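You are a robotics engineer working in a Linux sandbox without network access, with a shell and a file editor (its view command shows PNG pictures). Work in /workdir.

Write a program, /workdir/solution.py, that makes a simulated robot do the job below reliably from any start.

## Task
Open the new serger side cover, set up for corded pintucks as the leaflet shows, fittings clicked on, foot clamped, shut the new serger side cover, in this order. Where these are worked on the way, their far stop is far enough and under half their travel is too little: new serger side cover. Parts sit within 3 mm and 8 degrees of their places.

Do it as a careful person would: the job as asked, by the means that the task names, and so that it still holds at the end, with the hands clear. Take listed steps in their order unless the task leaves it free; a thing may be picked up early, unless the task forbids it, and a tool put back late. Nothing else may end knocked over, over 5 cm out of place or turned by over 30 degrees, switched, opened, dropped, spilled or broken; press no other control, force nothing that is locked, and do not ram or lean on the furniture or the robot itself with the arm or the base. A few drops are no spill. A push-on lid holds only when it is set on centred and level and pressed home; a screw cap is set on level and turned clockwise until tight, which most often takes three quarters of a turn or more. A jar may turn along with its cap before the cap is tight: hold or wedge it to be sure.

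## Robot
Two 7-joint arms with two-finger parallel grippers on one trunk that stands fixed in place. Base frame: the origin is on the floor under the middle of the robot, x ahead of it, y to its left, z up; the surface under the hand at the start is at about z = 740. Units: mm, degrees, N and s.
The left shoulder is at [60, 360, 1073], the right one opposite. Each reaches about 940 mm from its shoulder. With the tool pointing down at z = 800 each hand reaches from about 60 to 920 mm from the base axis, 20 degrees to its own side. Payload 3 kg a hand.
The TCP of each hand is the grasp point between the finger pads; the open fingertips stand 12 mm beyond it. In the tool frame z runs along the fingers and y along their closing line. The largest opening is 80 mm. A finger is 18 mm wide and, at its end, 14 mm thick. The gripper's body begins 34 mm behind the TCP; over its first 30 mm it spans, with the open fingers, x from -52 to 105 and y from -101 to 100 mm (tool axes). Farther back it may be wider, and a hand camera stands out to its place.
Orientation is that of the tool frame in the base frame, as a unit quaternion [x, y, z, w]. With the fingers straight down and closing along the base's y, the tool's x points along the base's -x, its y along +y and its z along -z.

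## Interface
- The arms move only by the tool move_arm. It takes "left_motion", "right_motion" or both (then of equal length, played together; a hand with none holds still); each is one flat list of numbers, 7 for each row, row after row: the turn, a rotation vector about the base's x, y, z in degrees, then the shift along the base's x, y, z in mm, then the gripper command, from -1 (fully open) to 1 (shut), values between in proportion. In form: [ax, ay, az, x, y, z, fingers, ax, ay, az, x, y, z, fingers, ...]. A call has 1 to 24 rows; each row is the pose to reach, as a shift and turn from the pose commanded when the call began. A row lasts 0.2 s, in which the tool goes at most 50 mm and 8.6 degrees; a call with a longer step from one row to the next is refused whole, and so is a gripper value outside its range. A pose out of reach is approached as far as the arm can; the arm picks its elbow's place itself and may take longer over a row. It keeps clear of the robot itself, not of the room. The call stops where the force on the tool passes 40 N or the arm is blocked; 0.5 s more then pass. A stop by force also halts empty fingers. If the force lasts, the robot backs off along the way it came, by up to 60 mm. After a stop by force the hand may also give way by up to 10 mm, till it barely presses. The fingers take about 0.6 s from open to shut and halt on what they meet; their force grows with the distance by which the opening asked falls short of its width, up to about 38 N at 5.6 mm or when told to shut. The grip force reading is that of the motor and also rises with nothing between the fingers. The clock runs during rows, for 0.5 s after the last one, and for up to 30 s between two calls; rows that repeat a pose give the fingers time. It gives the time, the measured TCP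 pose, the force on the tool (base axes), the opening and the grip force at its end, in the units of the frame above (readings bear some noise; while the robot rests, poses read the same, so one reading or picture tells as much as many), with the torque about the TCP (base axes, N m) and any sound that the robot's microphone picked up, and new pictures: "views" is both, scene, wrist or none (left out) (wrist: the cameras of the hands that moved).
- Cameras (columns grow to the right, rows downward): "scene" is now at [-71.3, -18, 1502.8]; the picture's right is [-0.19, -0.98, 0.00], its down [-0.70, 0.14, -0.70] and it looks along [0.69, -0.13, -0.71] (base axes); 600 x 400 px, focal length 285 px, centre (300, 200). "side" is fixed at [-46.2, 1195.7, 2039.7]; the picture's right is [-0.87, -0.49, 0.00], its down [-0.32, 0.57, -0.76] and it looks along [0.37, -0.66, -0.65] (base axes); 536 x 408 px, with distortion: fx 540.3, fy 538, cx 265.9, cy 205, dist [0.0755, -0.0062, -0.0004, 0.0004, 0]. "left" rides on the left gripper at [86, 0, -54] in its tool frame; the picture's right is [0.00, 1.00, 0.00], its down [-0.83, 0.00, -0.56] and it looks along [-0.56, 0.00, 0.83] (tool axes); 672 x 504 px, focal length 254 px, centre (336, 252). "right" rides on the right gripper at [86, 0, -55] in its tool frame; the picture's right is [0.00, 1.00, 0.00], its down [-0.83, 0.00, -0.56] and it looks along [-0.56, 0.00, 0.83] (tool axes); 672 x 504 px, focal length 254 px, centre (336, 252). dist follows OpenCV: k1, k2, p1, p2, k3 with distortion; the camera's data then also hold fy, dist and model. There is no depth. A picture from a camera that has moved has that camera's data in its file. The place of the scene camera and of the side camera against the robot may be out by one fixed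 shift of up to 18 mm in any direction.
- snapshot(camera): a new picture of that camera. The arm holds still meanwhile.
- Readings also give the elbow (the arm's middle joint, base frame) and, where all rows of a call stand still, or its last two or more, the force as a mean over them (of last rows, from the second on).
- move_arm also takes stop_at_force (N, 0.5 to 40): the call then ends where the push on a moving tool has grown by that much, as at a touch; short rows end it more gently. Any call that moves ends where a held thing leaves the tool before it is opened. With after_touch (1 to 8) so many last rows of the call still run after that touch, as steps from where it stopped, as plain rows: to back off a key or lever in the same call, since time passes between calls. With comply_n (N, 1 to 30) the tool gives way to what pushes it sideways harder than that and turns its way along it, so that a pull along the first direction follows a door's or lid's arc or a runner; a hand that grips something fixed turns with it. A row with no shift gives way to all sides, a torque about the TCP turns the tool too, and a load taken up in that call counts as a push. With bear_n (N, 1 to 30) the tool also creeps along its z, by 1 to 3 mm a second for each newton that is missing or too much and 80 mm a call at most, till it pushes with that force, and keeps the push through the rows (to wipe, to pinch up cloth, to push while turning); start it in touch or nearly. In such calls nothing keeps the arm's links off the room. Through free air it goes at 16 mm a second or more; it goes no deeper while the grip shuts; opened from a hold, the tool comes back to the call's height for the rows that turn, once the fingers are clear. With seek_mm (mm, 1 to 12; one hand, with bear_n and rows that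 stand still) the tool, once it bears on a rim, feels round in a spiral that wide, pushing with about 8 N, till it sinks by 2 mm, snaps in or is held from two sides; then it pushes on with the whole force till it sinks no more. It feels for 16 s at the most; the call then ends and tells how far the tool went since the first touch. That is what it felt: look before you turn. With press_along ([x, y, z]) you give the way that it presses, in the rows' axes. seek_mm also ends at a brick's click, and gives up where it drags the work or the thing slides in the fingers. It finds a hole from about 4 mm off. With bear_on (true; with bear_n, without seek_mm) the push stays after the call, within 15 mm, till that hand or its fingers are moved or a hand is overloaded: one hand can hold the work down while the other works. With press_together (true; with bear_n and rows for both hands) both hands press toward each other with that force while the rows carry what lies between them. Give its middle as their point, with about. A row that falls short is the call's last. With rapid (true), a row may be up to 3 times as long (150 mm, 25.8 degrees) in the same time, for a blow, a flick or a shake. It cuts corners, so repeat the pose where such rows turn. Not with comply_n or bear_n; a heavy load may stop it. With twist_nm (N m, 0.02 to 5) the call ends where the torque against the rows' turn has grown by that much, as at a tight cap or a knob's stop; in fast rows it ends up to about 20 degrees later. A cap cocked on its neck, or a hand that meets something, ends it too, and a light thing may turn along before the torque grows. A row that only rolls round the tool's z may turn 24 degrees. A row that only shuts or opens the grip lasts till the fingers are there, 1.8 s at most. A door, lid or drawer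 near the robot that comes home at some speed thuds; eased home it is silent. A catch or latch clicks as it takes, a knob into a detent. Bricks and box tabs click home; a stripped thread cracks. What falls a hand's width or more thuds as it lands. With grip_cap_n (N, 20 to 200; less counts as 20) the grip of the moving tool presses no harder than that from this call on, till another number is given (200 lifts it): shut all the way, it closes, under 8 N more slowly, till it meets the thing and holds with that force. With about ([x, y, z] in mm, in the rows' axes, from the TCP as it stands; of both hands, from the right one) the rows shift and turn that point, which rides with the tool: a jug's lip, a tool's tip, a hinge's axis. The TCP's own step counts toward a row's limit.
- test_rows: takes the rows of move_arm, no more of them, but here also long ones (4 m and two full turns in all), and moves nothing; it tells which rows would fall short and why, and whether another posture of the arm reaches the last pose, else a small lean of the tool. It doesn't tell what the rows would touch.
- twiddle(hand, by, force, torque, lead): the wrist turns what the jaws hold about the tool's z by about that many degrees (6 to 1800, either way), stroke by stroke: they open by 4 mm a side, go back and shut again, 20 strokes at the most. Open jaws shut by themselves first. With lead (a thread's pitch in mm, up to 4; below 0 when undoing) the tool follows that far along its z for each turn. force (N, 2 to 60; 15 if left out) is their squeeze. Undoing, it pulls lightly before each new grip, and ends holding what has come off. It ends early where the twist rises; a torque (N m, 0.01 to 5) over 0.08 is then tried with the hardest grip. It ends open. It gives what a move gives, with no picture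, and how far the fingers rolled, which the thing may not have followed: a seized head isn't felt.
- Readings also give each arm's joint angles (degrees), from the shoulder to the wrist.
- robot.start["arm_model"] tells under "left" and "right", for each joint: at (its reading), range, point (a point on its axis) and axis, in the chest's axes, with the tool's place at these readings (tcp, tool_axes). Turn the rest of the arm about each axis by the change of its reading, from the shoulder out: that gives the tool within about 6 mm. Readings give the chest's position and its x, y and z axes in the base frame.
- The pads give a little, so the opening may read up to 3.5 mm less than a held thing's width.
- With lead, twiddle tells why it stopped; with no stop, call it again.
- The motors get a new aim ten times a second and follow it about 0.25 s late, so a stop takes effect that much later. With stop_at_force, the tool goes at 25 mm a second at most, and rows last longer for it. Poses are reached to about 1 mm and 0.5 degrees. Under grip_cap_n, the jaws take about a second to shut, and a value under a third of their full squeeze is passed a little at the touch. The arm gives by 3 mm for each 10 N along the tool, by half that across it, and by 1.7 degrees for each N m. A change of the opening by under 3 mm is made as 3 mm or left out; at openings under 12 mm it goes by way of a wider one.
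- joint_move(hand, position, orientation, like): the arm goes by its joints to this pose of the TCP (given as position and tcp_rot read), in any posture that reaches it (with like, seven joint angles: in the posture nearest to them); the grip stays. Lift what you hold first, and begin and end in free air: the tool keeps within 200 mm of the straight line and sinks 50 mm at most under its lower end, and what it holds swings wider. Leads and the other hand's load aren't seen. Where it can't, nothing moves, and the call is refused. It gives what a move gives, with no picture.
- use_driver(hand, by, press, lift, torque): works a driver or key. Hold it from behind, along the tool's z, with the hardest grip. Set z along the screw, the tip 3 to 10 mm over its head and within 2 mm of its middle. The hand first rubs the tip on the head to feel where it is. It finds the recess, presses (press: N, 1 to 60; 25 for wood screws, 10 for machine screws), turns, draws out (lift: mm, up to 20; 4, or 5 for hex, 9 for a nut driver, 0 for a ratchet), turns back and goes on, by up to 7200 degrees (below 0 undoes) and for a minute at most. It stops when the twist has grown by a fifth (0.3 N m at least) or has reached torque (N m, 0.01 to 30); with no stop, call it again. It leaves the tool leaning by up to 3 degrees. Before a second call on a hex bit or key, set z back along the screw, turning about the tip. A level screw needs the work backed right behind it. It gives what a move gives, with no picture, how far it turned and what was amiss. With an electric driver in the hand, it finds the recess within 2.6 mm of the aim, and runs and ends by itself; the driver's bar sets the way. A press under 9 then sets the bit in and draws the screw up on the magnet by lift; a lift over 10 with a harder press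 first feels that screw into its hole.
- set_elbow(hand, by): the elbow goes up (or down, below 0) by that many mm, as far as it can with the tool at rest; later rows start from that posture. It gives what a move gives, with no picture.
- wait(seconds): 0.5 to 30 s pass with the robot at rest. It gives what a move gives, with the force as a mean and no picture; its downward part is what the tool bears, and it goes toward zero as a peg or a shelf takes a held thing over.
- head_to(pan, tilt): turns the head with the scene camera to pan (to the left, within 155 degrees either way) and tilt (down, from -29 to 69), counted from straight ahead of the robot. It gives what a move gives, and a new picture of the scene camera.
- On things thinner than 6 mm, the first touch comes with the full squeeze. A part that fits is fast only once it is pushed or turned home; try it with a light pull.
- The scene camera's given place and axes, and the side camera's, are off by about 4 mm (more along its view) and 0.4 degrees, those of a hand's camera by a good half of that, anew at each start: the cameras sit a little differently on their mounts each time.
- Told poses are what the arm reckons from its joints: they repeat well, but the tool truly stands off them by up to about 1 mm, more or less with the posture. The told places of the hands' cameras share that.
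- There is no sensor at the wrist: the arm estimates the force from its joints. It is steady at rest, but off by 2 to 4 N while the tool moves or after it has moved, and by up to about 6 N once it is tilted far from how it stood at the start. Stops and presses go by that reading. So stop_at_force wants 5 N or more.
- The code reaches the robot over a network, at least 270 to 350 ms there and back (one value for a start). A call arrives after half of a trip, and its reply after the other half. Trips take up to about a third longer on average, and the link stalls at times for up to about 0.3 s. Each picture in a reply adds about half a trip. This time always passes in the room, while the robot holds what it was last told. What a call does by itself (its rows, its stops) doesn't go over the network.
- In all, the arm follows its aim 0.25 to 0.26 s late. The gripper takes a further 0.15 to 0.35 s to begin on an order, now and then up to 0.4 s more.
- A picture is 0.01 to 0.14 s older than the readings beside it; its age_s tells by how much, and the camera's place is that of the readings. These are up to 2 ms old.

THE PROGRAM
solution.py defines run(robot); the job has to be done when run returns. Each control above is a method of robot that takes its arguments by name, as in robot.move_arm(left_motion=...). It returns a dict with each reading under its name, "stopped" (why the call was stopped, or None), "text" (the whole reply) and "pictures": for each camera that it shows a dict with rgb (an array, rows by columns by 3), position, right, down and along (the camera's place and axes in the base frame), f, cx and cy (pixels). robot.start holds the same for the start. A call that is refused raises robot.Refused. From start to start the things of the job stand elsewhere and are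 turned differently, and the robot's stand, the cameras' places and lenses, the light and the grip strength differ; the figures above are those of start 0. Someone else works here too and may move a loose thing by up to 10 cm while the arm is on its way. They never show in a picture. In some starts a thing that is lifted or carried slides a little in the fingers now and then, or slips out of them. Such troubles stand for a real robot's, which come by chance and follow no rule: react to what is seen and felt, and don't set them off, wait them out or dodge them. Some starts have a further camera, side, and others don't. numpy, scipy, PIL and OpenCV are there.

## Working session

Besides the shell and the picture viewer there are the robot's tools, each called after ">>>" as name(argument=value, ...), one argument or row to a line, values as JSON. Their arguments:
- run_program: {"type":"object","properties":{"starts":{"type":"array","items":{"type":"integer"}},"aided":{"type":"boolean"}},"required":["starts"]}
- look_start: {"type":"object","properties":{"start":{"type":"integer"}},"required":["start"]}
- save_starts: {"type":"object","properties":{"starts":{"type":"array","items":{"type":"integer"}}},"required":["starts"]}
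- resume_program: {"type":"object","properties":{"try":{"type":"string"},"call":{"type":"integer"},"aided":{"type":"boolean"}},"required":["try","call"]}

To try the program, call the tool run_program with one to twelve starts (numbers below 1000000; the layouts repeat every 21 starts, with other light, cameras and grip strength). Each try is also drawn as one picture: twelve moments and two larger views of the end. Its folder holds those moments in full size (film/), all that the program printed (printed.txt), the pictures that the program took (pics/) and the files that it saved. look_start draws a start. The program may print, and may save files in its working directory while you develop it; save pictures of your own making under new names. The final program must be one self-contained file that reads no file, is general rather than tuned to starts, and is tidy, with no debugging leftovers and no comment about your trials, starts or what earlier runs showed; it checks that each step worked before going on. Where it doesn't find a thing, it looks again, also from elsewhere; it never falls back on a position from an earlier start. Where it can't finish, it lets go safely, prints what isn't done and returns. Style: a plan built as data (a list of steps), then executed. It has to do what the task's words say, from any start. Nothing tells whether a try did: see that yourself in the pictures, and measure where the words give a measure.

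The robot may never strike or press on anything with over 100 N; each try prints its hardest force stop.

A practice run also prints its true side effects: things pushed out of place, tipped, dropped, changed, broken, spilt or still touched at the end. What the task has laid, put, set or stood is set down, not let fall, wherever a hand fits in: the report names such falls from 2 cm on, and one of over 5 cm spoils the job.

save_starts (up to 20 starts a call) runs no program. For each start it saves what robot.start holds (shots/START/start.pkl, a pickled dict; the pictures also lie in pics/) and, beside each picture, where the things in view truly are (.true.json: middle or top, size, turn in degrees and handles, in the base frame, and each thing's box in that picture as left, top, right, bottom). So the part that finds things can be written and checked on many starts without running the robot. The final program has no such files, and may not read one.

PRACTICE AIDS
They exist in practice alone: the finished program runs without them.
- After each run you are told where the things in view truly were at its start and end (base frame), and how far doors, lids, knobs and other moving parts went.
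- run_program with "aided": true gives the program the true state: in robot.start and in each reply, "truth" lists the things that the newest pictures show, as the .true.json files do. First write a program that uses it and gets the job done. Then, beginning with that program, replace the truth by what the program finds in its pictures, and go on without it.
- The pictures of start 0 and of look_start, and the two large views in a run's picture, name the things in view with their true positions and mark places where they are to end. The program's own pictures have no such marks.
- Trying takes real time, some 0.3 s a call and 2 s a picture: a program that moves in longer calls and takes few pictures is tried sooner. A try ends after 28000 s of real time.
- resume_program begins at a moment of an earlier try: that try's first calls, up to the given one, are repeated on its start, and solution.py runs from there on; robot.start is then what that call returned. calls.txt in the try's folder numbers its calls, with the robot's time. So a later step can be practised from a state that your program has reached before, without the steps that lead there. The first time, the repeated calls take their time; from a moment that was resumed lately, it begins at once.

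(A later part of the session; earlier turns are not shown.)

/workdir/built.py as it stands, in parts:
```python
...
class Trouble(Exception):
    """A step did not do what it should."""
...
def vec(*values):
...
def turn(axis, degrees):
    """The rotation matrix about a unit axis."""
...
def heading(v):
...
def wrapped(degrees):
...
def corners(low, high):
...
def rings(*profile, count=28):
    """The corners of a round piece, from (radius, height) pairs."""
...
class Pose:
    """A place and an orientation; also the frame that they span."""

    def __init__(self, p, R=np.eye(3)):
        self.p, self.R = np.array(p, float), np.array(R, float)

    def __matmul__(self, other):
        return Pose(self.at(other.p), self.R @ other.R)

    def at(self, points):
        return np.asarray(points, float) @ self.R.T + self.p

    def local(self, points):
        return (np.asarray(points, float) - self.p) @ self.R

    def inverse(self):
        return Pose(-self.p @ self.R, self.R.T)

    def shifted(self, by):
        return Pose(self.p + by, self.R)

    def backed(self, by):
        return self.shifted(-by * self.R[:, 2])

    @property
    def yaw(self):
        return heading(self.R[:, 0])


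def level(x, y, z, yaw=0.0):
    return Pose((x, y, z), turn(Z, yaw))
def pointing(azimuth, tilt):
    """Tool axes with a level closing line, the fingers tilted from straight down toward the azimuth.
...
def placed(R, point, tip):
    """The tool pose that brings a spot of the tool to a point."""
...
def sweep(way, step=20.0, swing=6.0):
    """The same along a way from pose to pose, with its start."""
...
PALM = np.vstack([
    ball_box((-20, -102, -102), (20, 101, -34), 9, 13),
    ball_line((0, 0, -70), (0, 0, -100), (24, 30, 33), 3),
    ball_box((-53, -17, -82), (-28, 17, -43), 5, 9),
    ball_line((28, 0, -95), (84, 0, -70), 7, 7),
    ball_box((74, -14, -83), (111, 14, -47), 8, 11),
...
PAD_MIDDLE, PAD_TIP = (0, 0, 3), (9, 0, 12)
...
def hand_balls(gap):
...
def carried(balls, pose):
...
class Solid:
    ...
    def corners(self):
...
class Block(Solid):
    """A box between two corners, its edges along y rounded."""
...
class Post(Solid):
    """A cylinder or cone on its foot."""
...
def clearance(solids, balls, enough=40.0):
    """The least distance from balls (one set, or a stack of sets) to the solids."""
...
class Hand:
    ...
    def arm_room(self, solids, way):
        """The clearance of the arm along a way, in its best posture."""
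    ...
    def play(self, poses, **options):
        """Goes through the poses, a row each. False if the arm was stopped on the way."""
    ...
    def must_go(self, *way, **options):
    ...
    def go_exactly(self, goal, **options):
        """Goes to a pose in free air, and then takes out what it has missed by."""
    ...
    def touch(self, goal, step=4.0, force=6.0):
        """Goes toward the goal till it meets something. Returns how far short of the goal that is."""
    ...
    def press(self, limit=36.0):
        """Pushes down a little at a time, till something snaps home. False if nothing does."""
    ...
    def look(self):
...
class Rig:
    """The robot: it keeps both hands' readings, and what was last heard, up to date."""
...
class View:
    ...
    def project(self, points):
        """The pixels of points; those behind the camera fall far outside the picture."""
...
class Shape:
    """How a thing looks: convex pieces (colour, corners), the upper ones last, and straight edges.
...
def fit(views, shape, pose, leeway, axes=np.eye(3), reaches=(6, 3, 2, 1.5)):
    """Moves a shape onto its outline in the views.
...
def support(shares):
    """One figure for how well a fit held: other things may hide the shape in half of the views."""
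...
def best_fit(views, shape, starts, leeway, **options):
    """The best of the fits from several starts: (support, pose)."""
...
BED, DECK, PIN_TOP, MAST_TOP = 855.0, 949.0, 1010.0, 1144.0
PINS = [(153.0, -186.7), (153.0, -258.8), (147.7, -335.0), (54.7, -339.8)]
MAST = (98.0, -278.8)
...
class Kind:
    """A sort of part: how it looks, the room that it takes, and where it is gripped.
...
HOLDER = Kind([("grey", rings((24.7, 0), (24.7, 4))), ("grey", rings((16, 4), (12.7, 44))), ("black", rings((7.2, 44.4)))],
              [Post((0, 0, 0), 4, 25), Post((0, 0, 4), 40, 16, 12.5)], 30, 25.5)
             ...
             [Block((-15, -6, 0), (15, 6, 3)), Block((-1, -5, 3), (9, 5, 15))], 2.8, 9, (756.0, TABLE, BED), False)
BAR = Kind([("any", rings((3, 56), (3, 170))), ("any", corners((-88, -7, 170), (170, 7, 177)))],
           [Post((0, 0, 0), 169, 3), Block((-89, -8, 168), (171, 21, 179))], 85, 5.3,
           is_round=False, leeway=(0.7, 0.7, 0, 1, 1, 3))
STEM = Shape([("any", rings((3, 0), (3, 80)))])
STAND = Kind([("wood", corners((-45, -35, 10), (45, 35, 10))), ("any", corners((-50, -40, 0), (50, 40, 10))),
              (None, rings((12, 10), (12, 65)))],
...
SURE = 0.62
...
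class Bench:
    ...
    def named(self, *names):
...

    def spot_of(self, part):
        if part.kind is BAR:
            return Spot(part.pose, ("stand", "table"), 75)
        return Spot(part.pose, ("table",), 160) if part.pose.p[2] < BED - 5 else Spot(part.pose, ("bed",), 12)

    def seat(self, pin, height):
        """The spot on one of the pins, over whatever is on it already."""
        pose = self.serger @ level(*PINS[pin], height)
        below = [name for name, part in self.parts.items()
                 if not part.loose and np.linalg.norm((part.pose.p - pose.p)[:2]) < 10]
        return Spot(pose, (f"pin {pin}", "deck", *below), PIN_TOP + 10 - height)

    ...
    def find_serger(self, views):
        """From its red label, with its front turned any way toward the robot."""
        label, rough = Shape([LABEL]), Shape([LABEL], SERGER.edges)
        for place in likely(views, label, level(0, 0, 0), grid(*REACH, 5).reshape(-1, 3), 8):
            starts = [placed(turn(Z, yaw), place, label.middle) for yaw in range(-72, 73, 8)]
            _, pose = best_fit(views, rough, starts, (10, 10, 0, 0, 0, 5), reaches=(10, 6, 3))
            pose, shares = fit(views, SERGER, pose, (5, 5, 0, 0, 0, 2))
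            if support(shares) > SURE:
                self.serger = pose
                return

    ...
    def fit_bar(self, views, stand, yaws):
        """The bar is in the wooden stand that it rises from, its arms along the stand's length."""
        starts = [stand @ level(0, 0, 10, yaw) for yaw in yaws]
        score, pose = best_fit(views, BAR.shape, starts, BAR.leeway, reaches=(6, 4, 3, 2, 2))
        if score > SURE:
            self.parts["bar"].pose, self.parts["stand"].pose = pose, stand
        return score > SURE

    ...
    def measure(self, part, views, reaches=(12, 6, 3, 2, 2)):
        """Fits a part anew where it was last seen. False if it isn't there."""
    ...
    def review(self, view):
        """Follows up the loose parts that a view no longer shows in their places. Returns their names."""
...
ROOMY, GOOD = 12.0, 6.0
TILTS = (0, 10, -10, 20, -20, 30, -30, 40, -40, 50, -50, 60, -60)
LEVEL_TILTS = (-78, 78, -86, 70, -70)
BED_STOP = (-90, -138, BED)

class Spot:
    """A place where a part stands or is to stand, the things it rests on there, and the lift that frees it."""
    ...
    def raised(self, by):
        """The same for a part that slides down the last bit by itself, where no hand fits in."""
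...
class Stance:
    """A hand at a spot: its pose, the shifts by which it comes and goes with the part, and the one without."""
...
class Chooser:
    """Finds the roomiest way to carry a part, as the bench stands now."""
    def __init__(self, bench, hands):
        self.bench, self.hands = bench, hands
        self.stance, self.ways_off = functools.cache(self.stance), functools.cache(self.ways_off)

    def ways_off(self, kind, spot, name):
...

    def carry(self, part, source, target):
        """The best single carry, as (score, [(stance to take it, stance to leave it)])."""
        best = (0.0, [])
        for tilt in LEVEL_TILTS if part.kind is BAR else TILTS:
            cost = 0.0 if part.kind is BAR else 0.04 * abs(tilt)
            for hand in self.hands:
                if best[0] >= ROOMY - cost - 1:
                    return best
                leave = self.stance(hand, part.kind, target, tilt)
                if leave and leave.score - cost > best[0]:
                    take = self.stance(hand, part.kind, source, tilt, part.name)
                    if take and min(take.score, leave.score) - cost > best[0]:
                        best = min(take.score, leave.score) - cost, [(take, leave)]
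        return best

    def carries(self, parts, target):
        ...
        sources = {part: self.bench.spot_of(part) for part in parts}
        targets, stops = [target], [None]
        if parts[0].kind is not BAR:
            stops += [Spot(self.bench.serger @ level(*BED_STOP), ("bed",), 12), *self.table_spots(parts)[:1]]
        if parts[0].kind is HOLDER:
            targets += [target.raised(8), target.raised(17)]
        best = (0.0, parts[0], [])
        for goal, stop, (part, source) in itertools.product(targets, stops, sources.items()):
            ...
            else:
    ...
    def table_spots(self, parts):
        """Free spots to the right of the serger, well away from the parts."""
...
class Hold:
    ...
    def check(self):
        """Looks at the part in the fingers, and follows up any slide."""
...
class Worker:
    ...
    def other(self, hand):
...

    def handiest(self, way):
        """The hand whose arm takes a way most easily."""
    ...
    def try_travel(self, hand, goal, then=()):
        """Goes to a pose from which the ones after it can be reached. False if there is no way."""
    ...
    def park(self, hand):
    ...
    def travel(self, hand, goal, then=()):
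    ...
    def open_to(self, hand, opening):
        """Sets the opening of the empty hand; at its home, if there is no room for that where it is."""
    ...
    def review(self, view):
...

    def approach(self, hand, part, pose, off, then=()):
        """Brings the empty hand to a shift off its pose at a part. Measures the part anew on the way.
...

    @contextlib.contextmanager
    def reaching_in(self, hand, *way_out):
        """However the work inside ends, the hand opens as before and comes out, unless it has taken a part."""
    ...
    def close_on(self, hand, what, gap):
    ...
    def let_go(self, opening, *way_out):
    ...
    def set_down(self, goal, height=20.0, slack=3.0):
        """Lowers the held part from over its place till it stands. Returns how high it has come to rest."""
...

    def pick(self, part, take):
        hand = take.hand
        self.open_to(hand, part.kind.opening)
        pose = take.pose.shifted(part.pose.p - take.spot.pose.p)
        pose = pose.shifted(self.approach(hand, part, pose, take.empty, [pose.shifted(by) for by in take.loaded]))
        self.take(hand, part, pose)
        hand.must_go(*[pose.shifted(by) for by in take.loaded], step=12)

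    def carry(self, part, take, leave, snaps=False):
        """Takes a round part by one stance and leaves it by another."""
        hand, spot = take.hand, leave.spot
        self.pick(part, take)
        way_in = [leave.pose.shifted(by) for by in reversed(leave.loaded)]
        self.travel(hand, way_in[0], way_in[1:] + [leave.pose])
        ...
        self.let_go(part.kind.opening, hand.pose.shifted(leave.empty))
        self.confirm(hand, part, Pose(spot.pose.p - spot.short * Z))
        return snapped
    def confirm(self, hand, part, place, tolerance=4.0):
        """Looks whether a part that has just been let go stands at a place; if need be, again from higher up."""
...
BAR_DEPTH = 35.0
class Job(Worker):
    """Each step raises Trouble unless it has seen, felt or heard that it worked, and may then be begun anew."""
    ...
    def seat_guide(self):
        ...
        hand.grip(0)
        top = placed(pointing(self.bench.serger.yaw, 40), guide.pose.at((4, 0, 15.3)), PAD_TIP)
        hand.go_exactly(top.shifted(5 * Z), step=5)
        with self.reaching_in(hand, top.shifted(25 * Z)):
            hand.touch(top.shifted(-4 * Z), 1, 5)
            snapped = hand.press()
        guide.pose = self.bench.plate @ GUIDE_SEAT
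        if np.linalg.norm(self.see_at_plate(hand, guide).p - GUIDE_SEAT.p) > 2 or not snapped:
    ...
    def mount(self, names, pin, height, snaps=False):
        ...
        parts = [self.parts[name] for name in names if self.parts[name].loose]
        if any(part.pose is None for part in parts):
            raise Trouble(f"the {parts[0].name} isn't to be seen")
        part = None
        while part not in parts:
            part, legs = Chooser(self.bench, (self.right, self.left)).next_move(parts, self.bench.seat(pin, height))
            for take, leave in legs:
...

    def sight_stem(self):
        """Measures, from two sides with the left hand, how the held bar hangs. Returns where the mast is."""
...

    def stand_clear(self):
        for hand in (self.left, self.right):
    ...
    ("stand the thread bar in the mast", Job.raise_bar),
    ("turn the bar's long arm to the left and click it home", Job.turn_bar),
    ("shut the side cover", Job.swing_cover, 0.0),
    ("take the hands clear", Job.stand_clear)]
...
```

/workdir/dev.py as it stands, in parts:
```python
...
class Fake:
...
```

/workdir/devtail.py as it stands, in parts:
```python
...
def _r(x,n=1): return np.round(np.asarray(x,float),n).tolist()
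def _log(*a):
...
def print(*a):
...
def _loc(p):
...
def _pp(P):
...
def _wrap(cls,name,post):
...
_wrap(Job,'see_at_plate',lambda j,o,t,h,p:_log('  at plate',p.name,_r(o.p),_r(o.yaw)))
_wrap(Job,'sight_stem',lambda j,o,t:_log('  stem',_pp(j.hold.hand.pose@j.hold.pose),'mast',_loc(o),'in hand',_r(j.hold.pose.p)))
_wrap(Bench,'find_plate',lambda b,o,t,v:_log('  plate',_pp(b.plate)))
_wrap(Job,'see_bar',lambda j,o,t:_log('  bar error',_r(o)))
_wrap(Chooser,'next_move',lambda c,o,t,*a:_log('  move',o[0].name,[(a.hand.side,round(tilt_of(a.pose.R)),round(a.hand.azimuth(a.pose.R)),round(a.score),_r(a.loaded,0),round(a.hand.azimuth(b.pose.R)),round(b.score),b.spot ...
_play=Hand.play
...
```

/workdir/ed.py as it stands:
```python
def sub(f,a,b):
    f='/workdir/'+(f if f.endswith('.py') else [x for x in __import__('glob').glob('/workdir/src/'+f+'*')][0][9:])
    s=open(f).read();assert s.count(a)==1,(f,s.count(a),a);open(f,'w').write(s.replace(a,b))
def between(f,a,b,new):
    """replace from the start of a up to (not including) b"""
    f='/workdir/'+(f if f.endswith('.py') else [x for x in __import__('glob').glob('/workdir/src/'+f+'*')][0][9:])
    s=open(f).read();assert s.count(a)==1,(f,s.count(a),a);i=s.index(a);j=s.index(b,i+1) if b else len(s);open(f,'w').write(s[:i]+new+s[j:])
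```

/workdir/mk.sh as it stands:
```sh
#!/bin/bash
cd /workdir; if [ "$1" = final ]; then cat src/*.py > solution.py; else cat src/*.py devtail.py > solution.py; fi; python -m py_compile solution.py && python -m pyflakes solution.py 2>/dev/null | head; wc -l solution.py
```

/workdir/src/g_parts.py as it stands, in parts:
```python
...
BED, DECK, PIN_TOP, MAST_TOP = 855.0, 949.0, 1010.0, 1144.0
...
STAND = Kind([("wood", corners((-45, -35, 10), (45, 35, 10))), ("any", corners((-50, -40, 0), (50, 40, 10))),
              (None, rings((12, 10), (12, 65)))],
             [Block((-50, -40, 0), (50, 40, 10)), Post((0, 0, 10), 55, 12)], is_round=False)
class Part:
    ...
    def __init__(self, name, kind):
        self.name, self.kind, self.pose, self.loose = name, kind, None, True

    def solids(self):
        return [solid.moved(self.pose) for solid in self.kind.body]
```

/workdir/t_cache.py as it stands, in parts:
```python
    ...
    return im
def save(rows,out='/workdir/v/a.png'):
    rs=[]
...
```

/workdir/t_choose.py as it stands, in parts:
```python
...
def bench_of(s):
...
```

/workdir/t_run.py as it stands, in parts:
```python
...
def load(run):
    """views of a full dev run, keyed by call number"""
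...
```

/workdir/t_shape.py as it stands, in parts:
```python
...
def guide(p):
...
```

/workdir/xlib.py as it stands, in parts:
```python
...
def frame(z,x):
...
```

```bash
cd /workdir; cat > /tmp/e.py <<'E'
import sys;sys.path.insert(0,'/workdir')
from ed import *
# ---- parts
between('g_parts','BAR = Kind','STAND = Kind','''BAR = Kind([("any", rings((3, 0), (3, 170))), ("any", corners((-88, -7, 170), (170, 7, 177)))],
           [Post((0, 0, 0), 169, 3), Block((-89, -7, 170), (171, 21, 177))], 173.5, 6.5, is_round=False)
BAR_IN_STAND = Shape([*BAR.shape.pieces, (None, rings((12, -10), (12, 55)))])
BAR_GRASPS = [placed(turn(Z, angle) @ turn(Y, 90) @ turn(Z, roll), vec(x, 0, BAR.low), PAD_MIDDLE)
              for x in (-68, 35) for angle in sorted(range(-105, 106, 15), key=abs) for roll in (90, -90)]
''')
# ---- bench
sub('h_bench',"best_fit(views, BAR.shape, starts, BAR.leeway, reaches=(6, 4, 3, 2, 2))","best_fit(views, BAR_IN_STAND, starts, (0.7, 0.7, 0, 1, 1, 3), reaches=(6, 4, 3, 2, 2))")
sub('h_bench','''Spot(part.pose, ("stand", "table"), 75)''','''Spot(part.pose, ("table",), 75)''') if 0 else None
# ---- stances
sub('i_stance','LEVEL_TILTS = (-78, 78, -86, 70, -70)\n','')
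sub('i_stance','''        for tilt in LEVEL_TILTS if part.kind is BAR else TILTS:
            cost = 0.0 if part.kind is BAR else 0.04 * abs(tilt)
''','''        for tilt in TILTS:
            cost = 0.04 * abs(tilt)
''')
sub('i_stance','''        targets, stops = [target], [None]
        if parts[0].kind is not BAR:
            stops += [Spot(self.bench.serger @ level(*BED_STOP), ("bed",), 12), *self.table_spots(parts)[:1]]
        if parts[0].kind is HOLDER:
            targets += [target.raised(8), target.raised(17)]
''','''        targets = [target] + [target.raised(8), target.raised(17)] * (parts[0].kind is HOLDER)
        stops = [None, Spot(self.bench.serger @ level(*BED_STOP), ("bed",), 12), *self.table_spots(parts)[:1]]
''')
sub('i_stance','''    def carry(self, part, source, target):
''','''    def fixed_stance(self, hand, part, spot, grasp):
        """The stance in which a hand has a part at a spot by a grasp that is given in the part's frame."""
        pose, own = spot.pose @ grasp, hand_balls(part.kind.opening)
        way = [pose.backed(45), pose, pose.shifted(spot.rise * Z)]
        solids, ground = self.bench.solids(part.name, *spot.ground), self.bench.named(*spot.ground)
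        score = min(ROOMY, *map(hand.chain.spare, way),
                    2 * clearance(part.kind.body, [carried(PALM, grasp.backed(by)) for by in (0, 25)]).min())
        if score > 2:
            bodies = [carried(own, step) for step in sweep(way)]
            score = min(score, clearance(solids, bodies, ROOMY).min(), ROOMY * clearance(ground, bodies, 1.0).min())
        if score > 2:
            score = min(score, hand.arm_room(solids + ground, way))
        return Stance(score, hand, spot, pose, [spot.rise * Z], way[0].p - pose.p)

    def fixed_carry(self, part, choices):
        """Stances to take and to leave a part: of the choices (grasp, spot), the first roomy one or else the best."""
        source, best = self.bench.spot_of(part), (2.0, None)
        for (grasp, spot), hand in itertools.product(choices, self.hands):
            take = self.fixed_stance(hand, part, source, grasp)
            leave = self.fixed_stance(hand, part, spot, grasp) if take.score > best[0] else take
            if min(take.score, leave.score) > best[0]:
                best = min(take.score, leave.score), (take, leave)
            if best[0] > GOOD:
                break
        if best[1] is None:
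            raise Trouble(f"no hand can take the {part.name}")
        return best[1]

    def carry(self, part, source, target):
''')
sub('i_stance','''        self.stance, self.ways_off = functools.cache(self.stance), functools.cache(self.ways_off)
''','''        self.stance, self.fixed_stance, self.ways_off = map(functools.cache, (self.stance, self.fixed_stance, self.ways_off))
''')
E
python /tmp/e.py; cat > t_bar.py <<'E'
from t_choose import *
def done_bench(s):
    b=bench_of(s);b.cover=55
    for n,(pin,h) in {'holder 1':(0,DECK),'holder 2':(1,DECK),'holder 3':(2,DECK),'orange cone':(0,DECK+4),'yellow cone':(1,DECK+4),'blue cone':(2,DECK+4),'reel':(3,DECK),'cap':(3,DECK+36)}.items():
        b.parts[n].pose=b.serger@level(*PINS[pin],h);b.parts[n].loose=False
    return b
if __name__=='__main__':
  for s in map(int,sys.argv[1:]):
    rig=Rig(Fake(s));b=done_bench(s);t0=time.time();bar=b.parts['bar']
    masts=[Spot(b.serger@level(*MAST,MAST_TOP-35,90+by),('mast',),57) for by in sorted(range(-180,180,20),key=abs)]
    try:
        take,leave=Chooser(b,(rig.right,rig.left)).fixed_carry(bar,[(g,m) for m in masts for g in BAR_GRASPS])
        g=bar.pose.inverse()@take.pose
        print(s,take.hand.side,'x',round(g.p[0]),'angle',round(heading(g.R[:,2])),'yup',round(g.R[2,1]),'az',round(heading(take.pose.R[:,2])),round(heading(leave.pose.R[:,2])),'yawerr',round(wrapped(leave.spot.pose.yaw-110)),round(take.score),round(leave.score),f'{time.time()-t0:.0f}s',flush=True)
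    except Trouble as t: print(s,t)
E
export OMP_NUM_THREADS=1; python t_bar.py $(seq 0 20)
```

```text
0 right x -71 angle 30 yup -1 az 33 100 yawerr -40 11 12 1s
1 right x -71 angle -15 yup 1 az 11 95 yawerr 0 12 12 0s
2 right x -71 angle -15 yup 1 az 11 95 yawerr 0 12 12 0s
3 right x -71 angle 0 yup 1 az 32 110 yawerr 0 12 12 0s
4 right x -71 angle 15 yup -1 az 20 105 yawerr -20 12 12 1s
5 right x -71 angle 0 yup -1 az -29 110 yawerr 0 12 12 0s
6 right x -71 angle 15 yup -1 az 0 105 yawerr -20 12 12 1s
7 right x -70 angle 45 yup -1 az 41 115 yawerr -40 12 12 1s
8 right x -71 angle 0 yup 1 az 26 110 yawerr 0 12 12 0s
9 right x -71 angle 15 yup -1 az 24 105 yawerr -20 12 12 1s
10 right x -70 angle 45 yup -1 az 19 115 yawerr -40 12 12 1s
11 right x -71 angle 15 yup -1 az 15 105 yawerr -20 12 12 1s
12 right x -71 angle 0 yup -1 az 21 110 yawerr 0 12 12 0s
13 right x -71 angle -30 yup 1 az -9 80 yawerr 0 12 12 0s
14 right x -71 angle 15 yup -1 az 18 105 yawerr -20 12 12 1s
15 right x -70 angle 60 yup -1 az 30 110 yawerr -60 12 12 1s
16 right x -71 angle 0 yup 1 az 27 110 yawerr 0 11 12 0s
17 right x -71 angle 15 yup -1 az 7 85 yawerr -40 12 12 1s
18 right x -71 angle -15 yup -1 az -15 95 yawerr 0 8 12 0s
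19 right x -71 angle 0 yup -1 az 18 110 yawerr 0 12 12 0s
20 right x -71 angle 15 yup -1 az 13 105 yawerr -20 12 12 1s
```

```bash
cd /workdir; cat > /tmp/t.py <<'E'
import sys;sys.path.insert(0,'/workdir')
from t_run import *
rig,V,F,s=load('035_start0')
B=F@level(134.0,-425.1,750,-15.5)
vs=[V[380],V[382]]
B,sh=fit(vs,BAR_IN_STAND,B,(2,2,1,1,1,3));print(F.local(B.p),B.yaw,sh)
ims=[]
for v in vs:
    im=cv2.resize(v.raw,None,fx=2,fy=2,interpolation=cv2.INTER_CUBIC)
    for x in range(-80,171,20):
        for y,z in((-7,177),(7,177),(-7,170),(20,173.5)):
            p=(v.project(B.at((x,y,z)))*2+0.5).round().astype(int);cv2.circle(im,tuple(map(int,p)),1,(255,0,0),-1)
            if y==20: cv2.putText(im,str(x),(int(p[0])-8,int(p[1])-6),0,0.35,(255,0,255))
    c=v.project(B.at((40,0,173)))*2;y0=int(np.clip(c[1]-110,0,700));ims.append(im[y0:y0+240])
Image.fromarray(np.vstack(ims)).save('/workdir/v/a.png')
E
OMP_NUM_THREADS=1 python /tmp/t.py
```

```text
[ 134.0132004  -422.6465077   750.60420474] 4.670548079144519 [np.float64(0.5316901408450704), np.float64(0.8753894080996885)]
```

View /workdir/v/a.png

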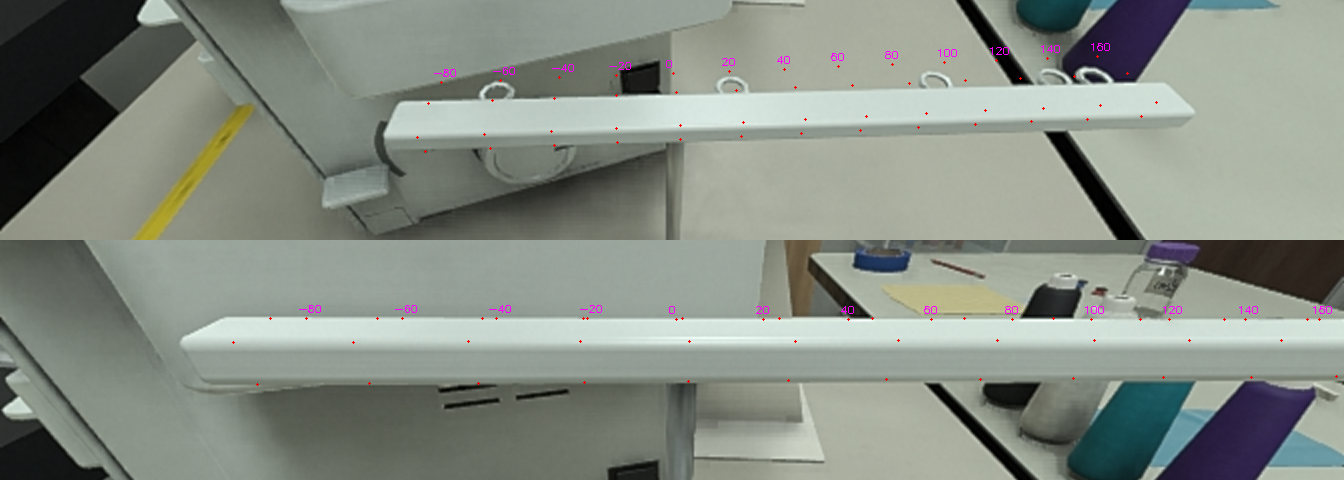

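```bash
cd /workdir; cat > /tmp/e.py <<'E'
import sys;sys.path.insert(0,'/workdir')
from ed import *
sub('g_parts','for x in (-68, 35) for','for x in (-78, -35, 58) for')
sub('g_parts','''        self.name, self.kind, self.pose, self.loose = name, kind, None, True
''','''        self.name, self.kind, self.pose, self.loose = name, kind, None, True

    def located(self):
        if self.pose is None:
            raise Trouble(f"the {self.name} isn't to be seen")
        return self
''')
# bench
between('h_bench','    def spot_of','    def seat','''    def spot_of(self, part):
        height = part.located().pose.p[2]
        if part.kind is BAR and part.pose.upright:
            return Spot(part.pose, ("mast",), 0) if height > DECK else Spot(part.pose, ("stand", "table"), 75)
        return Spot(part.pose, ("table",), 160) if height < BED - 5 else Spot(part.pose, ("bed",), 12)

''')
sub('a_math','''    @property
    def yaw(self):''','''    @property
    def upright(self):
        return self.R[2, 2] > 0.95

    @property
    def yaw(self):''')
between('h_bench','''        if part.kind is BAR:
            stand, shares''','''        if support(shares) > SURE:
            part.pose = pose''','''        if part.kind is BAR and self.spot_of(part).ground[0] == "stand":
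            stand, shares = fit(views, STAND.shape, self.parts["stand"].pose, STAND.leeway, reaches=reaches)
            return support(shares) > 0.5 and self.fit_bar(views, stand, [part.pose.yaw - stand.yaw])
        leeway = (0.5, 0.5, 1, 0.5, 0.5, 5) if part.kind is BAR and part.pose.upright else part.kind.leeway
        pose, shares = fit(views, part.kind.shape, part.pose, leeway, reaches=reaches)
''')
# work
between('j_work','    def approach','    @contextlib','''    def approach(self, part, take):
        """Brings the empty hand before a part, measuring it anew on the way. Returns the pose to grip it in."""
        hand, before, views = take.hand, part.located().pose, []
        grasp = take.spot.pose.inverse() @ take.pose
        pose = before @ grasp
        entry = pose.shifted(take.empty)
        self.open_to(hand, part.kind.opening)
        self.park(self.other(hand))
        if any(self.try_travel(hand, entry.shifted(far), [entry, pose])
               for far in (take.empty + 40 * Z, 90 * Z, 1.5 * take.empty)):
            views.append(self.review(hand.look()))
        self.travel(hand, entry, [pose, *(pose.shifted(by) for by in take.loaded)])
        views.append(self.review(hand.look()))
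        if not self.bench.measure(part, views[-1:]) or not self.bench.measure(part, views, (3, 2, 2)):
            part.pose = None
            raise Trouble(f"the {part.name} isn't where it was")
        if np.linalg.norm(part.pose.p - before.p) > 6:
            raise Trouble(f"the {part.name} has moved")
        return part.pose @ grasp

''')
between('j_work','    def pick','    def carry','''    def pick(self, part, take):
        pose = self.approach(part, take)
        self.take(take.hand, part, pose)
        take.hand.must_go(*[pose.shifted(by) for by in take.loaded], step=12)

    def press_on(self, hand, top):
        """Presses down with the tips of the shut fingers, from just over a pose. True if something has snapped home."""
        hand.go_exactly(top.shifted(5 * Z), step=5)
        with self.reaching_in(hand, top.shifted(25 * Z)):
            hand.touch(top.shifted(-5 * Z), 1, 5)
            return hand.press()

''')
sub('j_work','self.confirm(hand, part, Pose(spot.pose.p - spot.short * Z))','self.confirm(hand, part, spot.pose.shifted(-spot.short * Z))')
# job
sub('k_job','''        top = placed(pointing(self.bench.serger.yaw, 40), guide.pose.at((4, 0, 15.3)), PAD_TIP)
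        hand.go_exactly(top.shifted(5 * Z), step=5)
        with self.reaching_in(hand, top.shifted(25 * Z)):
            hand.touch(top.shifted(-4 * Z), 1, 5)
            snapped = hand.press()
''','''        snapped = self.press_on(hand, placed(pointing(self.bench.serger.yaw, 40), guide.pose.at((4, 0, 15.3)), PAD_TIP))
''')
between('k_job','    def sight_stem','    def stand_clear','''    def in_mast(self, askew, rise=0.0):
        return Spot(self.bench.serger @ level(*MAST, MAST_TOP - BAR_DEPTH, 90 + askew), ("mast",), rise)

    def raise_bar(self):
        bar = self.parts["bar"]
        masts = [self.in_mast(askew, BAR_DEPTH + 20) for askew in sorted(range(-180, 180, 20), key=abs)]
        take, leave = self.chooser().fixed_carry(bar, [(grasp, mast) for mast in masts for grasp in BAR_GRASPS])
        hand, mast = take.hand, leave.spot
        self.pick(bar, take)
        self.travel(hand, leave.pose.shifted(mast.rise * Z), [leave.pose])
        for offset in (0 * Z, *rings((2.5, 0), count=5)):
            self.hold.check()
            goal = mast.pose.shifted(offset) @ self.hold.pose.inverse()
            if -4 < self.set_down(goal, mast.rise - 10, 7) < 8:
                self.let_go(BAR.opening, hand.pose.backed(45))
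                return self.confirm(hand, bar, mast.pose)
            hand.must_go(goal.shifted(mast.rise * Z), step=10)
        raise Trouble("the thread bar doesn't go into the mast")

    def bar_askew(self):
        return wrapped(self.parts["bar"].located().pose.yaw - self.bench.serger.yaw - 90)

    def turn_bar(self):
        bar = self.parts["bar"]
        for _ in range(6):
            if abs(self.bar_askew()) < 3:
                return
            masts = [self.in_mast(share * self.bar_askew()) for share in (0, 0.3, 0.55, 0.75)]
            take, leave = self.chooser().fixed_carry(bar, [(grasp, mast) for mast in masts for grasp in BAR_GRASPS])
            hand, pose = take.hand, self.approach(bar, take)
            angle = wrapped(leave.spot.pose.yaw - bar.pose.yaw)
            arc = [bar.pose @ level(0, 0, 0, part) @ bar.pose.inverse() @ pose
                   for part in np.linspace(0, angle, int(abs(angle) / 4) + 2)]
            with self.reaching_in(hand):
                hand.touch(pose, 6, 9)
                self.close_on(hand, "thread bar", BAR.gap)
                hand.play(arc + arc[-1:])
                place = bar.pose @ level(0, 0, 0, wrapped(heading(hand.pose.R[:, 2]) - heading(pose.R[:, 2])))
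            self.confirm(hand, bar, place)
        raise Trouble("the thread bar doesn't come round")

    def click_bar(self):
        hand, bar = self.right, self.parts["bar"]
        crown = bar.located().pose.at((0, 0, 177))
        tops = (placed(pointing(azimuth + 180, tilt), crown, (-9, 0, 12))
                for tilt in (-50, -65, -35) for azimuth in self.bench.serger.yaw + vec(0, 20, 40, -20))
        self.open_to(hand, 0)
        top = next((top for top in tops if self.try_travel(hand, top.shifted(25 * Z), [top])), None)
        if top is None or not self.press_on(hand, top):
            raise Trouble("the thread bar hasn't snapped in")
        bar.loose = False
        self.try_travel(hand, hand.aim.backed(60))
        self.confirm(hand, bar, bar.pose)
        if abs(self.bar_askew()) > 7:
            raise Trouble("the thread bar has snapped in askew")

''')
sub('k_job','''    ("turn the bar's long arm to the left and click it home", Job.turn_bar),
''','''    ("turn the bar's long arm to the left", Job.turn_bar),
    ("click the bar home", Job.click_bar),
''')
sub('k_job','Chooser(self.bench, (self.right, self.left)).next_move','self.chooser().next_move')
sub('k_job','''        if any(part.pose is None for part in parts):
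            raise Trouble(f"the {parts[0].name} isn't to be seen")
''','')
sub('j_work','''    def handiest(self''','''    def chooser(self):
        return Chooser(self.bench, (self.right, self.left))

    def handiest(self''')
sub('devtail.py',"""_wrap(Job,'sight_stem',lambda j,o,t:_log('  stem',_pp(j.hold.hand.pose@j.hold.pose),'mast',_loc(o),'in hand',_r(j.hold.pose.p)))""","""_wrap(Chooser,'fixed_carry',lambda c,o,t,p,*a:_log('  fixed',p.name,o[0].hand.side,'grasp',_r(p.pose.local(o[0].pose.p),0),_r(o[0].pose.R[:,2]@p.pose.R,2),'to',_pp(o[1].spot.pose),_r([o[0].score,o[1].score],0),f'{t:.0f}s'))""")
sub('devtail.py',"""_wrap(Job,'see_bar',lambda j,o,t:_log('  bar error',_r(o)))
""","")
E
python /tmp/e.py; sed -i '/^STEM = /d' src/g_parts.py; ./mk.sh; export OMP_NUM_THREADS=1; python t_bar.py $(seq 0 20) | cut -d' ' -f1,4,6,13- | tr '\n' '|'
```

```text
2113 solution.py
0 -81 15 -20 6 12 1s|1 -81 -15 0 12 12 0s|2 -81 -15 0 12 12 0s|3 -81 0 0 12 12 0s|4 -81 15 -20 12 12 1s|5 -81 0 0 12 12 0s|6 -81 30 -40 8 12 1s|7 -80 45 -40 10 12 1s|8 -81 0 0 12 12 0s|9 -81 15 -20 12 12 1s|10 -80 45 -40 12 12 1s|11 -81 15 -20 12 12 1s|12 -81 0 0 12 12 0s|13 -81 -30 0 12 12 0s|14 -81 15 -20 12 12 1s|15 -79 60 -60 12 12 1s|16 -81 0 0 12 12 0s|17 -81 15 -40 12 12 1s|18 -81 -15 0 10 12 0s|19 -81 0 0 12 12 0s|20 -81 15 -20 12 12 1s|
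```

>>> run_program(
  starts=[0,1,2,3],
)

```text
start 0: the program ran to its end; ended at 968 s after 476 calls; force stops 0; side effects: tuck mast is still touched; picture: runs/038_start0/film.png
truly, at the start (base frame, mm): new serger side cover middle [479.0, 31.0, 809.0], turned to -0.0 degrees (shut 0.0, open 55.0); corded tuck foot middle [593.0, 250.0, 764.0], turned -81.0 degrees; cone holder middle [605.0, -250.0, 762.0], turned -110.0 degrees; serger cone middle [760.0, -444.0, 796.0], turned -95.0 degrees; cone holder middle [587.0, -406.0, 762.0], turned -95.0 degrees; serger cone middle [675.0, -543.0, 796.0], turned -88.0 degrees; cone holder middle [547.0, -521.0, 762.0], turned -95.0 degrees; serger cone middle [663.0, -399.0, 796.0], turned -106.0 degrees; cord reel middle [394.0, -301.0, 758.0], turned -106.0 degrees; pintuck guide middle [605.0, 200.0, 763.0], turned -81.0 degrees; reel cap middle [512.0, -310.0, 746.0], turned -103.0 degrees; thread bar middle [830.0, -279.0, 840.0], turned -177.0 degrees; new serger stitch length dial middle [622.0, -233.0, 962.0], turned to 90.0 degrees (shut 0.0, open 180.0); new serger hem selector middle [571.0, -182.0, 964.0], slid to -0.0 (shut 0.0, open 14.0); new serger presser foot lever middle [491.0, 98.0, 912.0], turned to 0.0 degrees (shut 0.0, open 50.0); new serger speed slider middle [526.0, -50.0, 959.0], slid to 0.0 (shut 0.0, open 20.0)
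truly, at the end (base frame, mm): new serger side cover middle [461.0, 79.0, 806.0], turned to 55.0 degrees (shut 0.0, open 55.0); corded tuck foot middle [513.0, -6.0, 859.0], turned -71.0 degrees; cone holder middle [771.0, -194.0, 971.0], turned -99.0 degrees; serger cone middle [725.0, -54.0, 1009.0], turned -94.0 degrees; cone holder middle [726.0, -53.0, 971.0], turned -90.0 degrees; serger cone middle [750.0, -121.0, 1009.0], turned -73.0 degrees; cone holder middle [750.0, -121.0, 971.0], turned 124.0 degrees; serger cone middle [770.0, -195.0, 1009.0], turned -132.0 degrees; cord reel middle [685.0, -230.0, 967.0], turned 95.0 degrees; pintuck guide middle [470.0, -18.0, 856.0], turned -69.0 degrees; reel cap middle [685.0, -230.0, 991.0], turned -73.0 degrees; thread bar middle [346.0, -366.0, 1144.0], turned 0.0 degrees; new serger stitch length dial middle [622.0, -233.0, 962.0], turned to 90.0 degrees (shut 0.0, open 180.0); new serger hem selector middle [571.0, -182.0, 964.0], slid to -0.0 (shut 0.0, open 14.0)
truly, parts that move: new serger side cover turns from 0 (shut) to 55 (open) degrees: -0 at the start, -0 to 55 on the way, 55 at the end; new serger stitch length dial turns from 0 (shut) to 180 (open) degrees: 90 at the start, 90 to 90 on the way, 90 at the end; new serger hem selector slides from 0 (shut) to 14 (open) mm: -0 at the start, -0 to -0 on the way, -0 at the end; new serger presser foot lever turns from 0 (shut) to 50 (open) degrees: 0 at the start, 0 to 50 on the way, 50 at the end; new serger speed slider slides from 0 (shut) to 20 (open) mm: 0 at the start, 0 to 0 on the way, 0 at the end; new serger threading door turns from 0 (shut) to 85 (open) degrees: -0 at the start, -0 to -0 on the way, -0 at the end; new serger needle bar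 slides from 0 (shut) to 14 (open) mm: -0 at the start, -0 to -0 on the way, -0 at the end; new serger presser bar slides from 0 (shut) to 7 (open) mm: 0 at the start, 0 to 6.6 on the way, 6.6 at the end
[216] trouble: put a cone holder on the middle pin: no longer in its place: holder 1
[324] trouble: put the blue cone on the right pin: the right hand was stopped: stopped in row 7 (right hand): the held thing left the tool; the commanded pose is now the measured one
[472] trouble: stand the thread bar in the mast: the thread bar doesn't go into the mast
[472] trouble: stand the thread bar in the mast: the bar isn't to be seen
[472] trouble: stand the thread bar in the mast: the bar isn't to be seen
[472] trouble: stand the thread bar in the mast: the bar isn't to be seen
[472] trouble: stand the thread bar in the mast: the bar isn't to be seen
[476] not done: stand the thread bar in the mast; turn the bar's long arm to the left; click the bar home; shut the side cover; take the hands clear
calls 476 cpu 57

start 1: the program ran to its end; ended at 636 s after 325 calls; force stops 1, the hardest at 42 N; side effects: none; picture: runs/038_start1/film.png
truly, at the start (base frame, mm): new serger side cover middle [479.0, 31.0, 809.0], turned to -0.0 degrees (shut 0.0, open 55.0); corded tuck foot middle [540.0, 351.0, 764.0], turned -122.0 degrees; cone holder middle [505.0, -313.0, 762.0], turned -121.0 degrees; serger cone middle [785.0, -312.0, 796.0], turned -88.0 degrees; cone holder middle [658.0, -373.0, 762.0], turned -93.0 degrees; serger cone middle [746.0, -524.0, 796.0], turned -126.0 degrees; cone holder middle [514.0, -512.0, 762.0], turned -77.0 degrees; serger cone middle [545.0, -224.0, 796.0], turned -102.0 degrees; cord reel middle [395.0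, -276.0, 758.0], turned -111.0 degrees; pintuck guide middle [517.0, 305.0, 763.0], turned -122.0 degrees; reel cap middle [590.0, -345.0, 746.0], turned -56.0 degrees; thread bar middle [972.0, -294.0, 840.0], turned -154.0 degrees; new serger hem selector middle [571.0, -182.0, 964.0], slid to -0.0 (shut 0.0, open 14.0); new serger stitch length dial middle [622.0, -233.0, 962.0], turned to 90.0 degrees (shut 0.0, open 180.0); new serger presser foot lever middle [491.0, 98.0, 912.0], turned to 0.0 degrees (shut 0.0, open 50.0); new serger speed slider middle [526.0, -50.0, 959.0], slid to 0.0 (shut 0.0, open 20.0)
truly, at the end (base frame, mm): new serger side cover middle [461.0, 79.0, 806.0], turned to 55.0 degrees (shut 0.0, open 55.0); corded tuck foot middle [515.0, -6.0, 859.0], turned -70.0 degrees; cone holder middle [505.0, -313.0, 762.0], turned -121.0 degrees; serger cone middle [785.0, -312.0, 796.0], turned -88.0 degrees; cone holder middle [658.0, -373.0, 762.0], turned -93.0 degrees; serger cone middle [746.0, -524.0, 796.0], turned -126.0 degrees; cone holder middle [514.0, -512.0, 762.0], turned -77.0 degrees; serger cone middle [545.0, -224.0, 796.0], turned -102.0 degrees; cord reel middle [395.0, -276.0, 758.0], turned -111.0 degrees; pintuck guide middle [472.0, -15.0, 858.0], turned -77.0 degrees; reel cap middle [590.0, -345.0, 746.0], turned -56.0 degrees; thread bar middle [972.0, -294.0, 840.0], turned -154.0 degrees; new serger stitch length dial middle [622.0, -233.0, 962.0], turned to 90.0 degrees (shut 0.0, open 180.0); new serger hem selector middle [571.0, -182.0, 964.0], slid to -0.0 (shut 0.0, open 14.0)
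truly, parts that move: new serger side cover turns from 0 (shut) to 55 (open) degrees: -0 at the start, -0 to 55 on the way, 55 at the end; new serger hem selector slides from 0 (shut) to 14 (open) mm: -0 at the start, -0 to -0 on the way, -0 at the end; new serger stitch length dial turns from 0 (shut) to 180 (open) degrees: 90 at the start, 90 to 90 on the way, 90 at the end; new serger presser foot lever turns from 0 (shut) to 50 (open) degrees: 0 at the start, 0 to 50 on the way, 50 at the end; new serger speed slider slides from 0 (shut) to 20 (open) mm: 0 at the start, 0 to 0 on the way, 0 at the end; new serger threading door turns from 0 (shut) to 85 (open) degrees: -0 at the start, -0 to -0 on the way, -0 at the end; new serger needle bar slides from 0 (shut) to 14 (open) mm: -0 at the start, -0 to -0 on the way, -0 at the end; new serger presser bar slides from 0 (shut) to 7 (open) mm: 0 at the start, 0 to 4.2 on the way, 4.2 at the end
[176] trouble: click the guide into its pocket: the guide hasn't snapped in
[239] trouble: click the guide into its pocket: the guide isn't where it was put
[285] trouble: click the guide into its pocket: the fingers have missed the guide
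[301] trouble: click the guide into its pocket: the fingers don't come down beside the guide's tube
[320] trouble: click the guide into its pocket: the fingers don't come down beside the guide's tube
[325] not done: click the guide into its pocket; put a cone holder on the middle pin; put a cone holder on the left pin; put a cone holder on the right pin; put the yellow cone on the middle pin; put the orange cone on the left pin; put the blue cone on the right pin; put the cord reel on the front pin; click the cap on over the reel; stand the thread bar in the mast; turn the bar's long arm to the left; click the bar home; shut the side cover; take the hands clear
calls 325 cpu 45

start 2: the program ran to its end; ended at 868 s after 425 calls; force stops 0; side effects: none; picture: runs/038_start2/film.png
truly, at the start (base frame, mm): new serger side cover middle [529.0, 81.0, 809.0], turned to -0.0 degrees (shut 0.0, open 55.0); corded tuck foot middle [741.0, 295.0, 764.0], turned -105.0 degrees; cone holder middle [636.0, -295.0, 762.0], turned -71.0 degrees; serger cone middle [708.0, -381.0, 796.0], turned -90.0 degrees; cone holder middle [631.0, -380.0, 762.0], turned -81.0 degrees; serger cone middle [715.0, -494.0, 796.0], turned -101.0 degrees; cone holder middle [558.0, -476.0, 762.0], turned -114.0 degrees; serger cone middle [822.0, -224.0, 796.0], turned -102.0 degrees; cord reel middle [535.0, -242.0, 758.0], turned -83.0 degrees; pintuck guide middle [732.0, 244.0, 763.0], turned -105.0 degrees; reel cap middle [440.0, -235.0, 746.0], turned -88.0 degrees; thread bar middle [927.0, -356.0, 840.0], turned -154.0 degrees; new serger presser foot lever middle [541.0, 148.0, 912.0], turned to 0.0 degrees (shut 0.0, open 50.0); new serger speed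 slider middle [576.0, 0.0, 959.0], slid to 0.0 (shut 0.0, open 20.0); new serger presser bar middle [600.0, 57.0, 898.0], slid to 0.0 (shut 0.0, open 7.0); new serger hem selector middle [621.0, -132.0, 964.0], slid to -0.0 (shut 0.0, open 14.0)
truly, at the end (base frame, mm): new serger side cover middle [529.0, 81.0, 809.0], turned to 0.0 degrees (shut 0.0, open 55.0); corded tuck foot middle [563.0, 44.0, 859.0], turned -69.0 degrees; cone holder middle [821.0, -143.0, 971.0], turned -11.0 degrees; serger cone middle [776.0, -3.0, 1009.0], turned -89.0 degrees; cone holder middle [800.0, -70.0, 971.0], turned -146.0 degrees; serger cone middle [801.0, -71.0, 1009.0], turned -156.0 degrees; cone holder middle [776.0, -2.0, 971.0], turned 37.0 degrees; serger cone middle [822.0, -145.0, 1009.0], turned -112.0 degrees; cord reel middle [735.0, -180.0, 967.0], turned 82.0 degrees; pintuck guide middle [520.0, 32.0, 856.0], turned -69.0 degrees; reel cap middle [735.0, -180.0, 991.0], turned -58.0 degrees; thread bar middle [736.0, -72.0, 1198.0], turned -70.0 degrees
truly, parts that move: new serger side cover turns from 0 (shut) to 55 (open) degrees: -0 at the start, -0 to 55 on the way, 0 at the end; new serger presser foot lever turns from 0 (shut) to 50 (open) degrees: 0 at the start, 0 to 50 on the way, 50 at the end; new serger speed slider slides from 0 (shut) to 20 (open) mm: 0 at the start, 0 to 0 on the way, 0 at the end; new serger presser bar slides from 0 (shut) to 7 (open) mm: 0 at the start, 0 to 6.6 on the way, 6.6 at the end; new serger hem selector slides from 0 (shut) to 14 (open) mm: -0 at the start, -0 to -0 on the way, -0 at the end; new serger stitch length dial turns from 0 (shut) to 180 (open) degrees: 90 at the start, 90 to 90 on the way,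 90 at the end; new serger needle bar slides from 0 (shut) to 14 (open) mm: -0 at the start, -0 to -0 on the way, -0 at the end; new serger threading door turns from 0 (shut) to 85 (open) degrees: -0 at the start, -0 to -0 on the way, -0 at the end
calls 425 cpu 54

start 3: the program ran to its end; ended at 1095 s after 520 calls; force stops 0; side effects: none; picture: runs/038_start3/film.png
truly, at the start (base frame, mm): new serger side cover middle [429.0, 81.0, 809.0], turned to -0.0 degrees (shut 0.0, open 55.0); corded tuck foot middle [478.0, 272.0, 764.0], turned -122.0 degrees; cone holder middle [499.0, -298.0, 762.0], turned -96.0 degrees; serger cone middle [642.0, -386.0, 796.0], turned -89.0 degrees; cone holder middle [561.0, -380.0, 762.0], turned -75.0 degrees; serger cone middle [734.0, -401.0, 796.0], turned -70.0 degrees; cone holder middle [445.0, -494.0, 762.0], turned -65.0 degrees; serger cone middle [618.0, -256.0, 796.0], turned -93.0 degrees; cord reel middle [509.0, -195.0, 758.0], turned -55.0 degrees; pintuck guide middle [455.0, 227.0, 763.0], turned -122.0 degrees; reel cap middle [459.0, -369.0, 746.0], turned -85.0 degrees; thread bar middle [840.0, -259.0, 840.0], turned -148.0 degrees; new serger stitch length dial middle [572.0, -183.0, 962.0], turned to 90.0 degrees (shut 0.0, open 180.0); new serger hem selector middle [521.0, -132.0, 964.0], slid to -0.0 (shut 0.0, open 14.0); new serger presser foot lever middle [441.0, 148.0, 912.0], turned to 0.0 degrees (shut 0.0, open 50.0); new serger presser bar middle [500.0, 57.0, 898.0], slid to 0.0 (shut 0.0, open 7.0)
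truly, at the end (base frame, mm): new serger side cover middle [411.0, 130.0, 806.0], turned to 55.0 degrees (shut 0.0, open 55.0); corded tuck foot middle [464.0, 44.0, 859.0], turned -70.0 degrees; cone holder middle [699.0, -70.0, 971.0], turned 19.0 degrees; serger cone middle [675.0, -2.0, 1009.0], turned -86.0 degrees; cone holder middle [721.0, -144.0, 971.0], turned -95.0 degrees; serger cone middle [700.0, -71.0, 1009.0], turned -56.0 degrees; cone holder middle [675.0, -3.0, 971.0], turned -65.0 degrees; serger cone middle [721.0, -144.0, 1009.0], turned -62.0 degrees; cord reel middle [635.0, -179.0, 967.0], turned 19.0 degrees; pintuck guide middle [420.0, 32.0, 856.0], turned -70.0 degrees; reel cap middle [636.0, -180.0, 991.0], turned -54.0 degrees; thread bar middle [579.0, 63.0, 986.0], turned 158.0 degrees; new serger presser foot lever middle [446.0, 150.0, 900.0], turned to 50.0 degrees (shut 0.0, open 50.0); new serger stitch length dial middle [572.0, -183.0, 962.0], turned to 90.0 degrees (shut 0.0, open 180.0); new serger hem selector middle [521.0, -132.0, 964.0], slid to -0.0 (shut 0.0, open 14.0)
truly, parts that move: new serger side cover turns from 0 (shut) to 55 (open) degrees: -0 at the start, -0 to 55 on the way, 55 at the end; new serger stitch length dial turns from 0 (shut) to 180 (open) degrees: 90 at the start, 90 to 90 on the way, 90 at the end; new serger hem selector slides from 0 (shut) to 14 (open) mm: -0 at the start, -0 to -0 on the way, -0 at the end; new serger presser foot lever turns from 0 (shut) to 50 (open) degrees: 0 at the start, 0 to 50 on the way, 50 at the end; new serger presser bar slides from 0 (shut) to 7 (open) mm: 0 at the start, 0 to 6.5 on the way, 6.5 at the end; new serger speed slider slides from 0 (shut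) to 20 (open) mm: 0 at the start, 0 to 0 on the way, 0 at the end; new serger threading door turns from 0 (shut) to 85 (open) degrees: -0 at the start, -0 to -0 on the way, -0 at the end; new serger needle bar slides from 0 (shut) to 14 (open) mm: -0 at the start, -0 to -0 on the way, -0 at the end
[359] trouble: stand the thread bar in the mast: the bar has slipped out of the fingers
[392] trouble: stand the thread bar in the mast: the bar isn't to be seen
[423] trouble: stand the thread bar in the mast: the bar isn't to be seen
[455] trouble: stand the thread bar in the mast: the bar isn't to be seen
[486] trouble: stand the thread bar in the mast: the bar isn't to be seen
[520] not done: stand the thread bar in the mast; turn the bar's long arm to the left; click the bar home; shut the side cover; take the hands clear
calls 520 cpu 89
```

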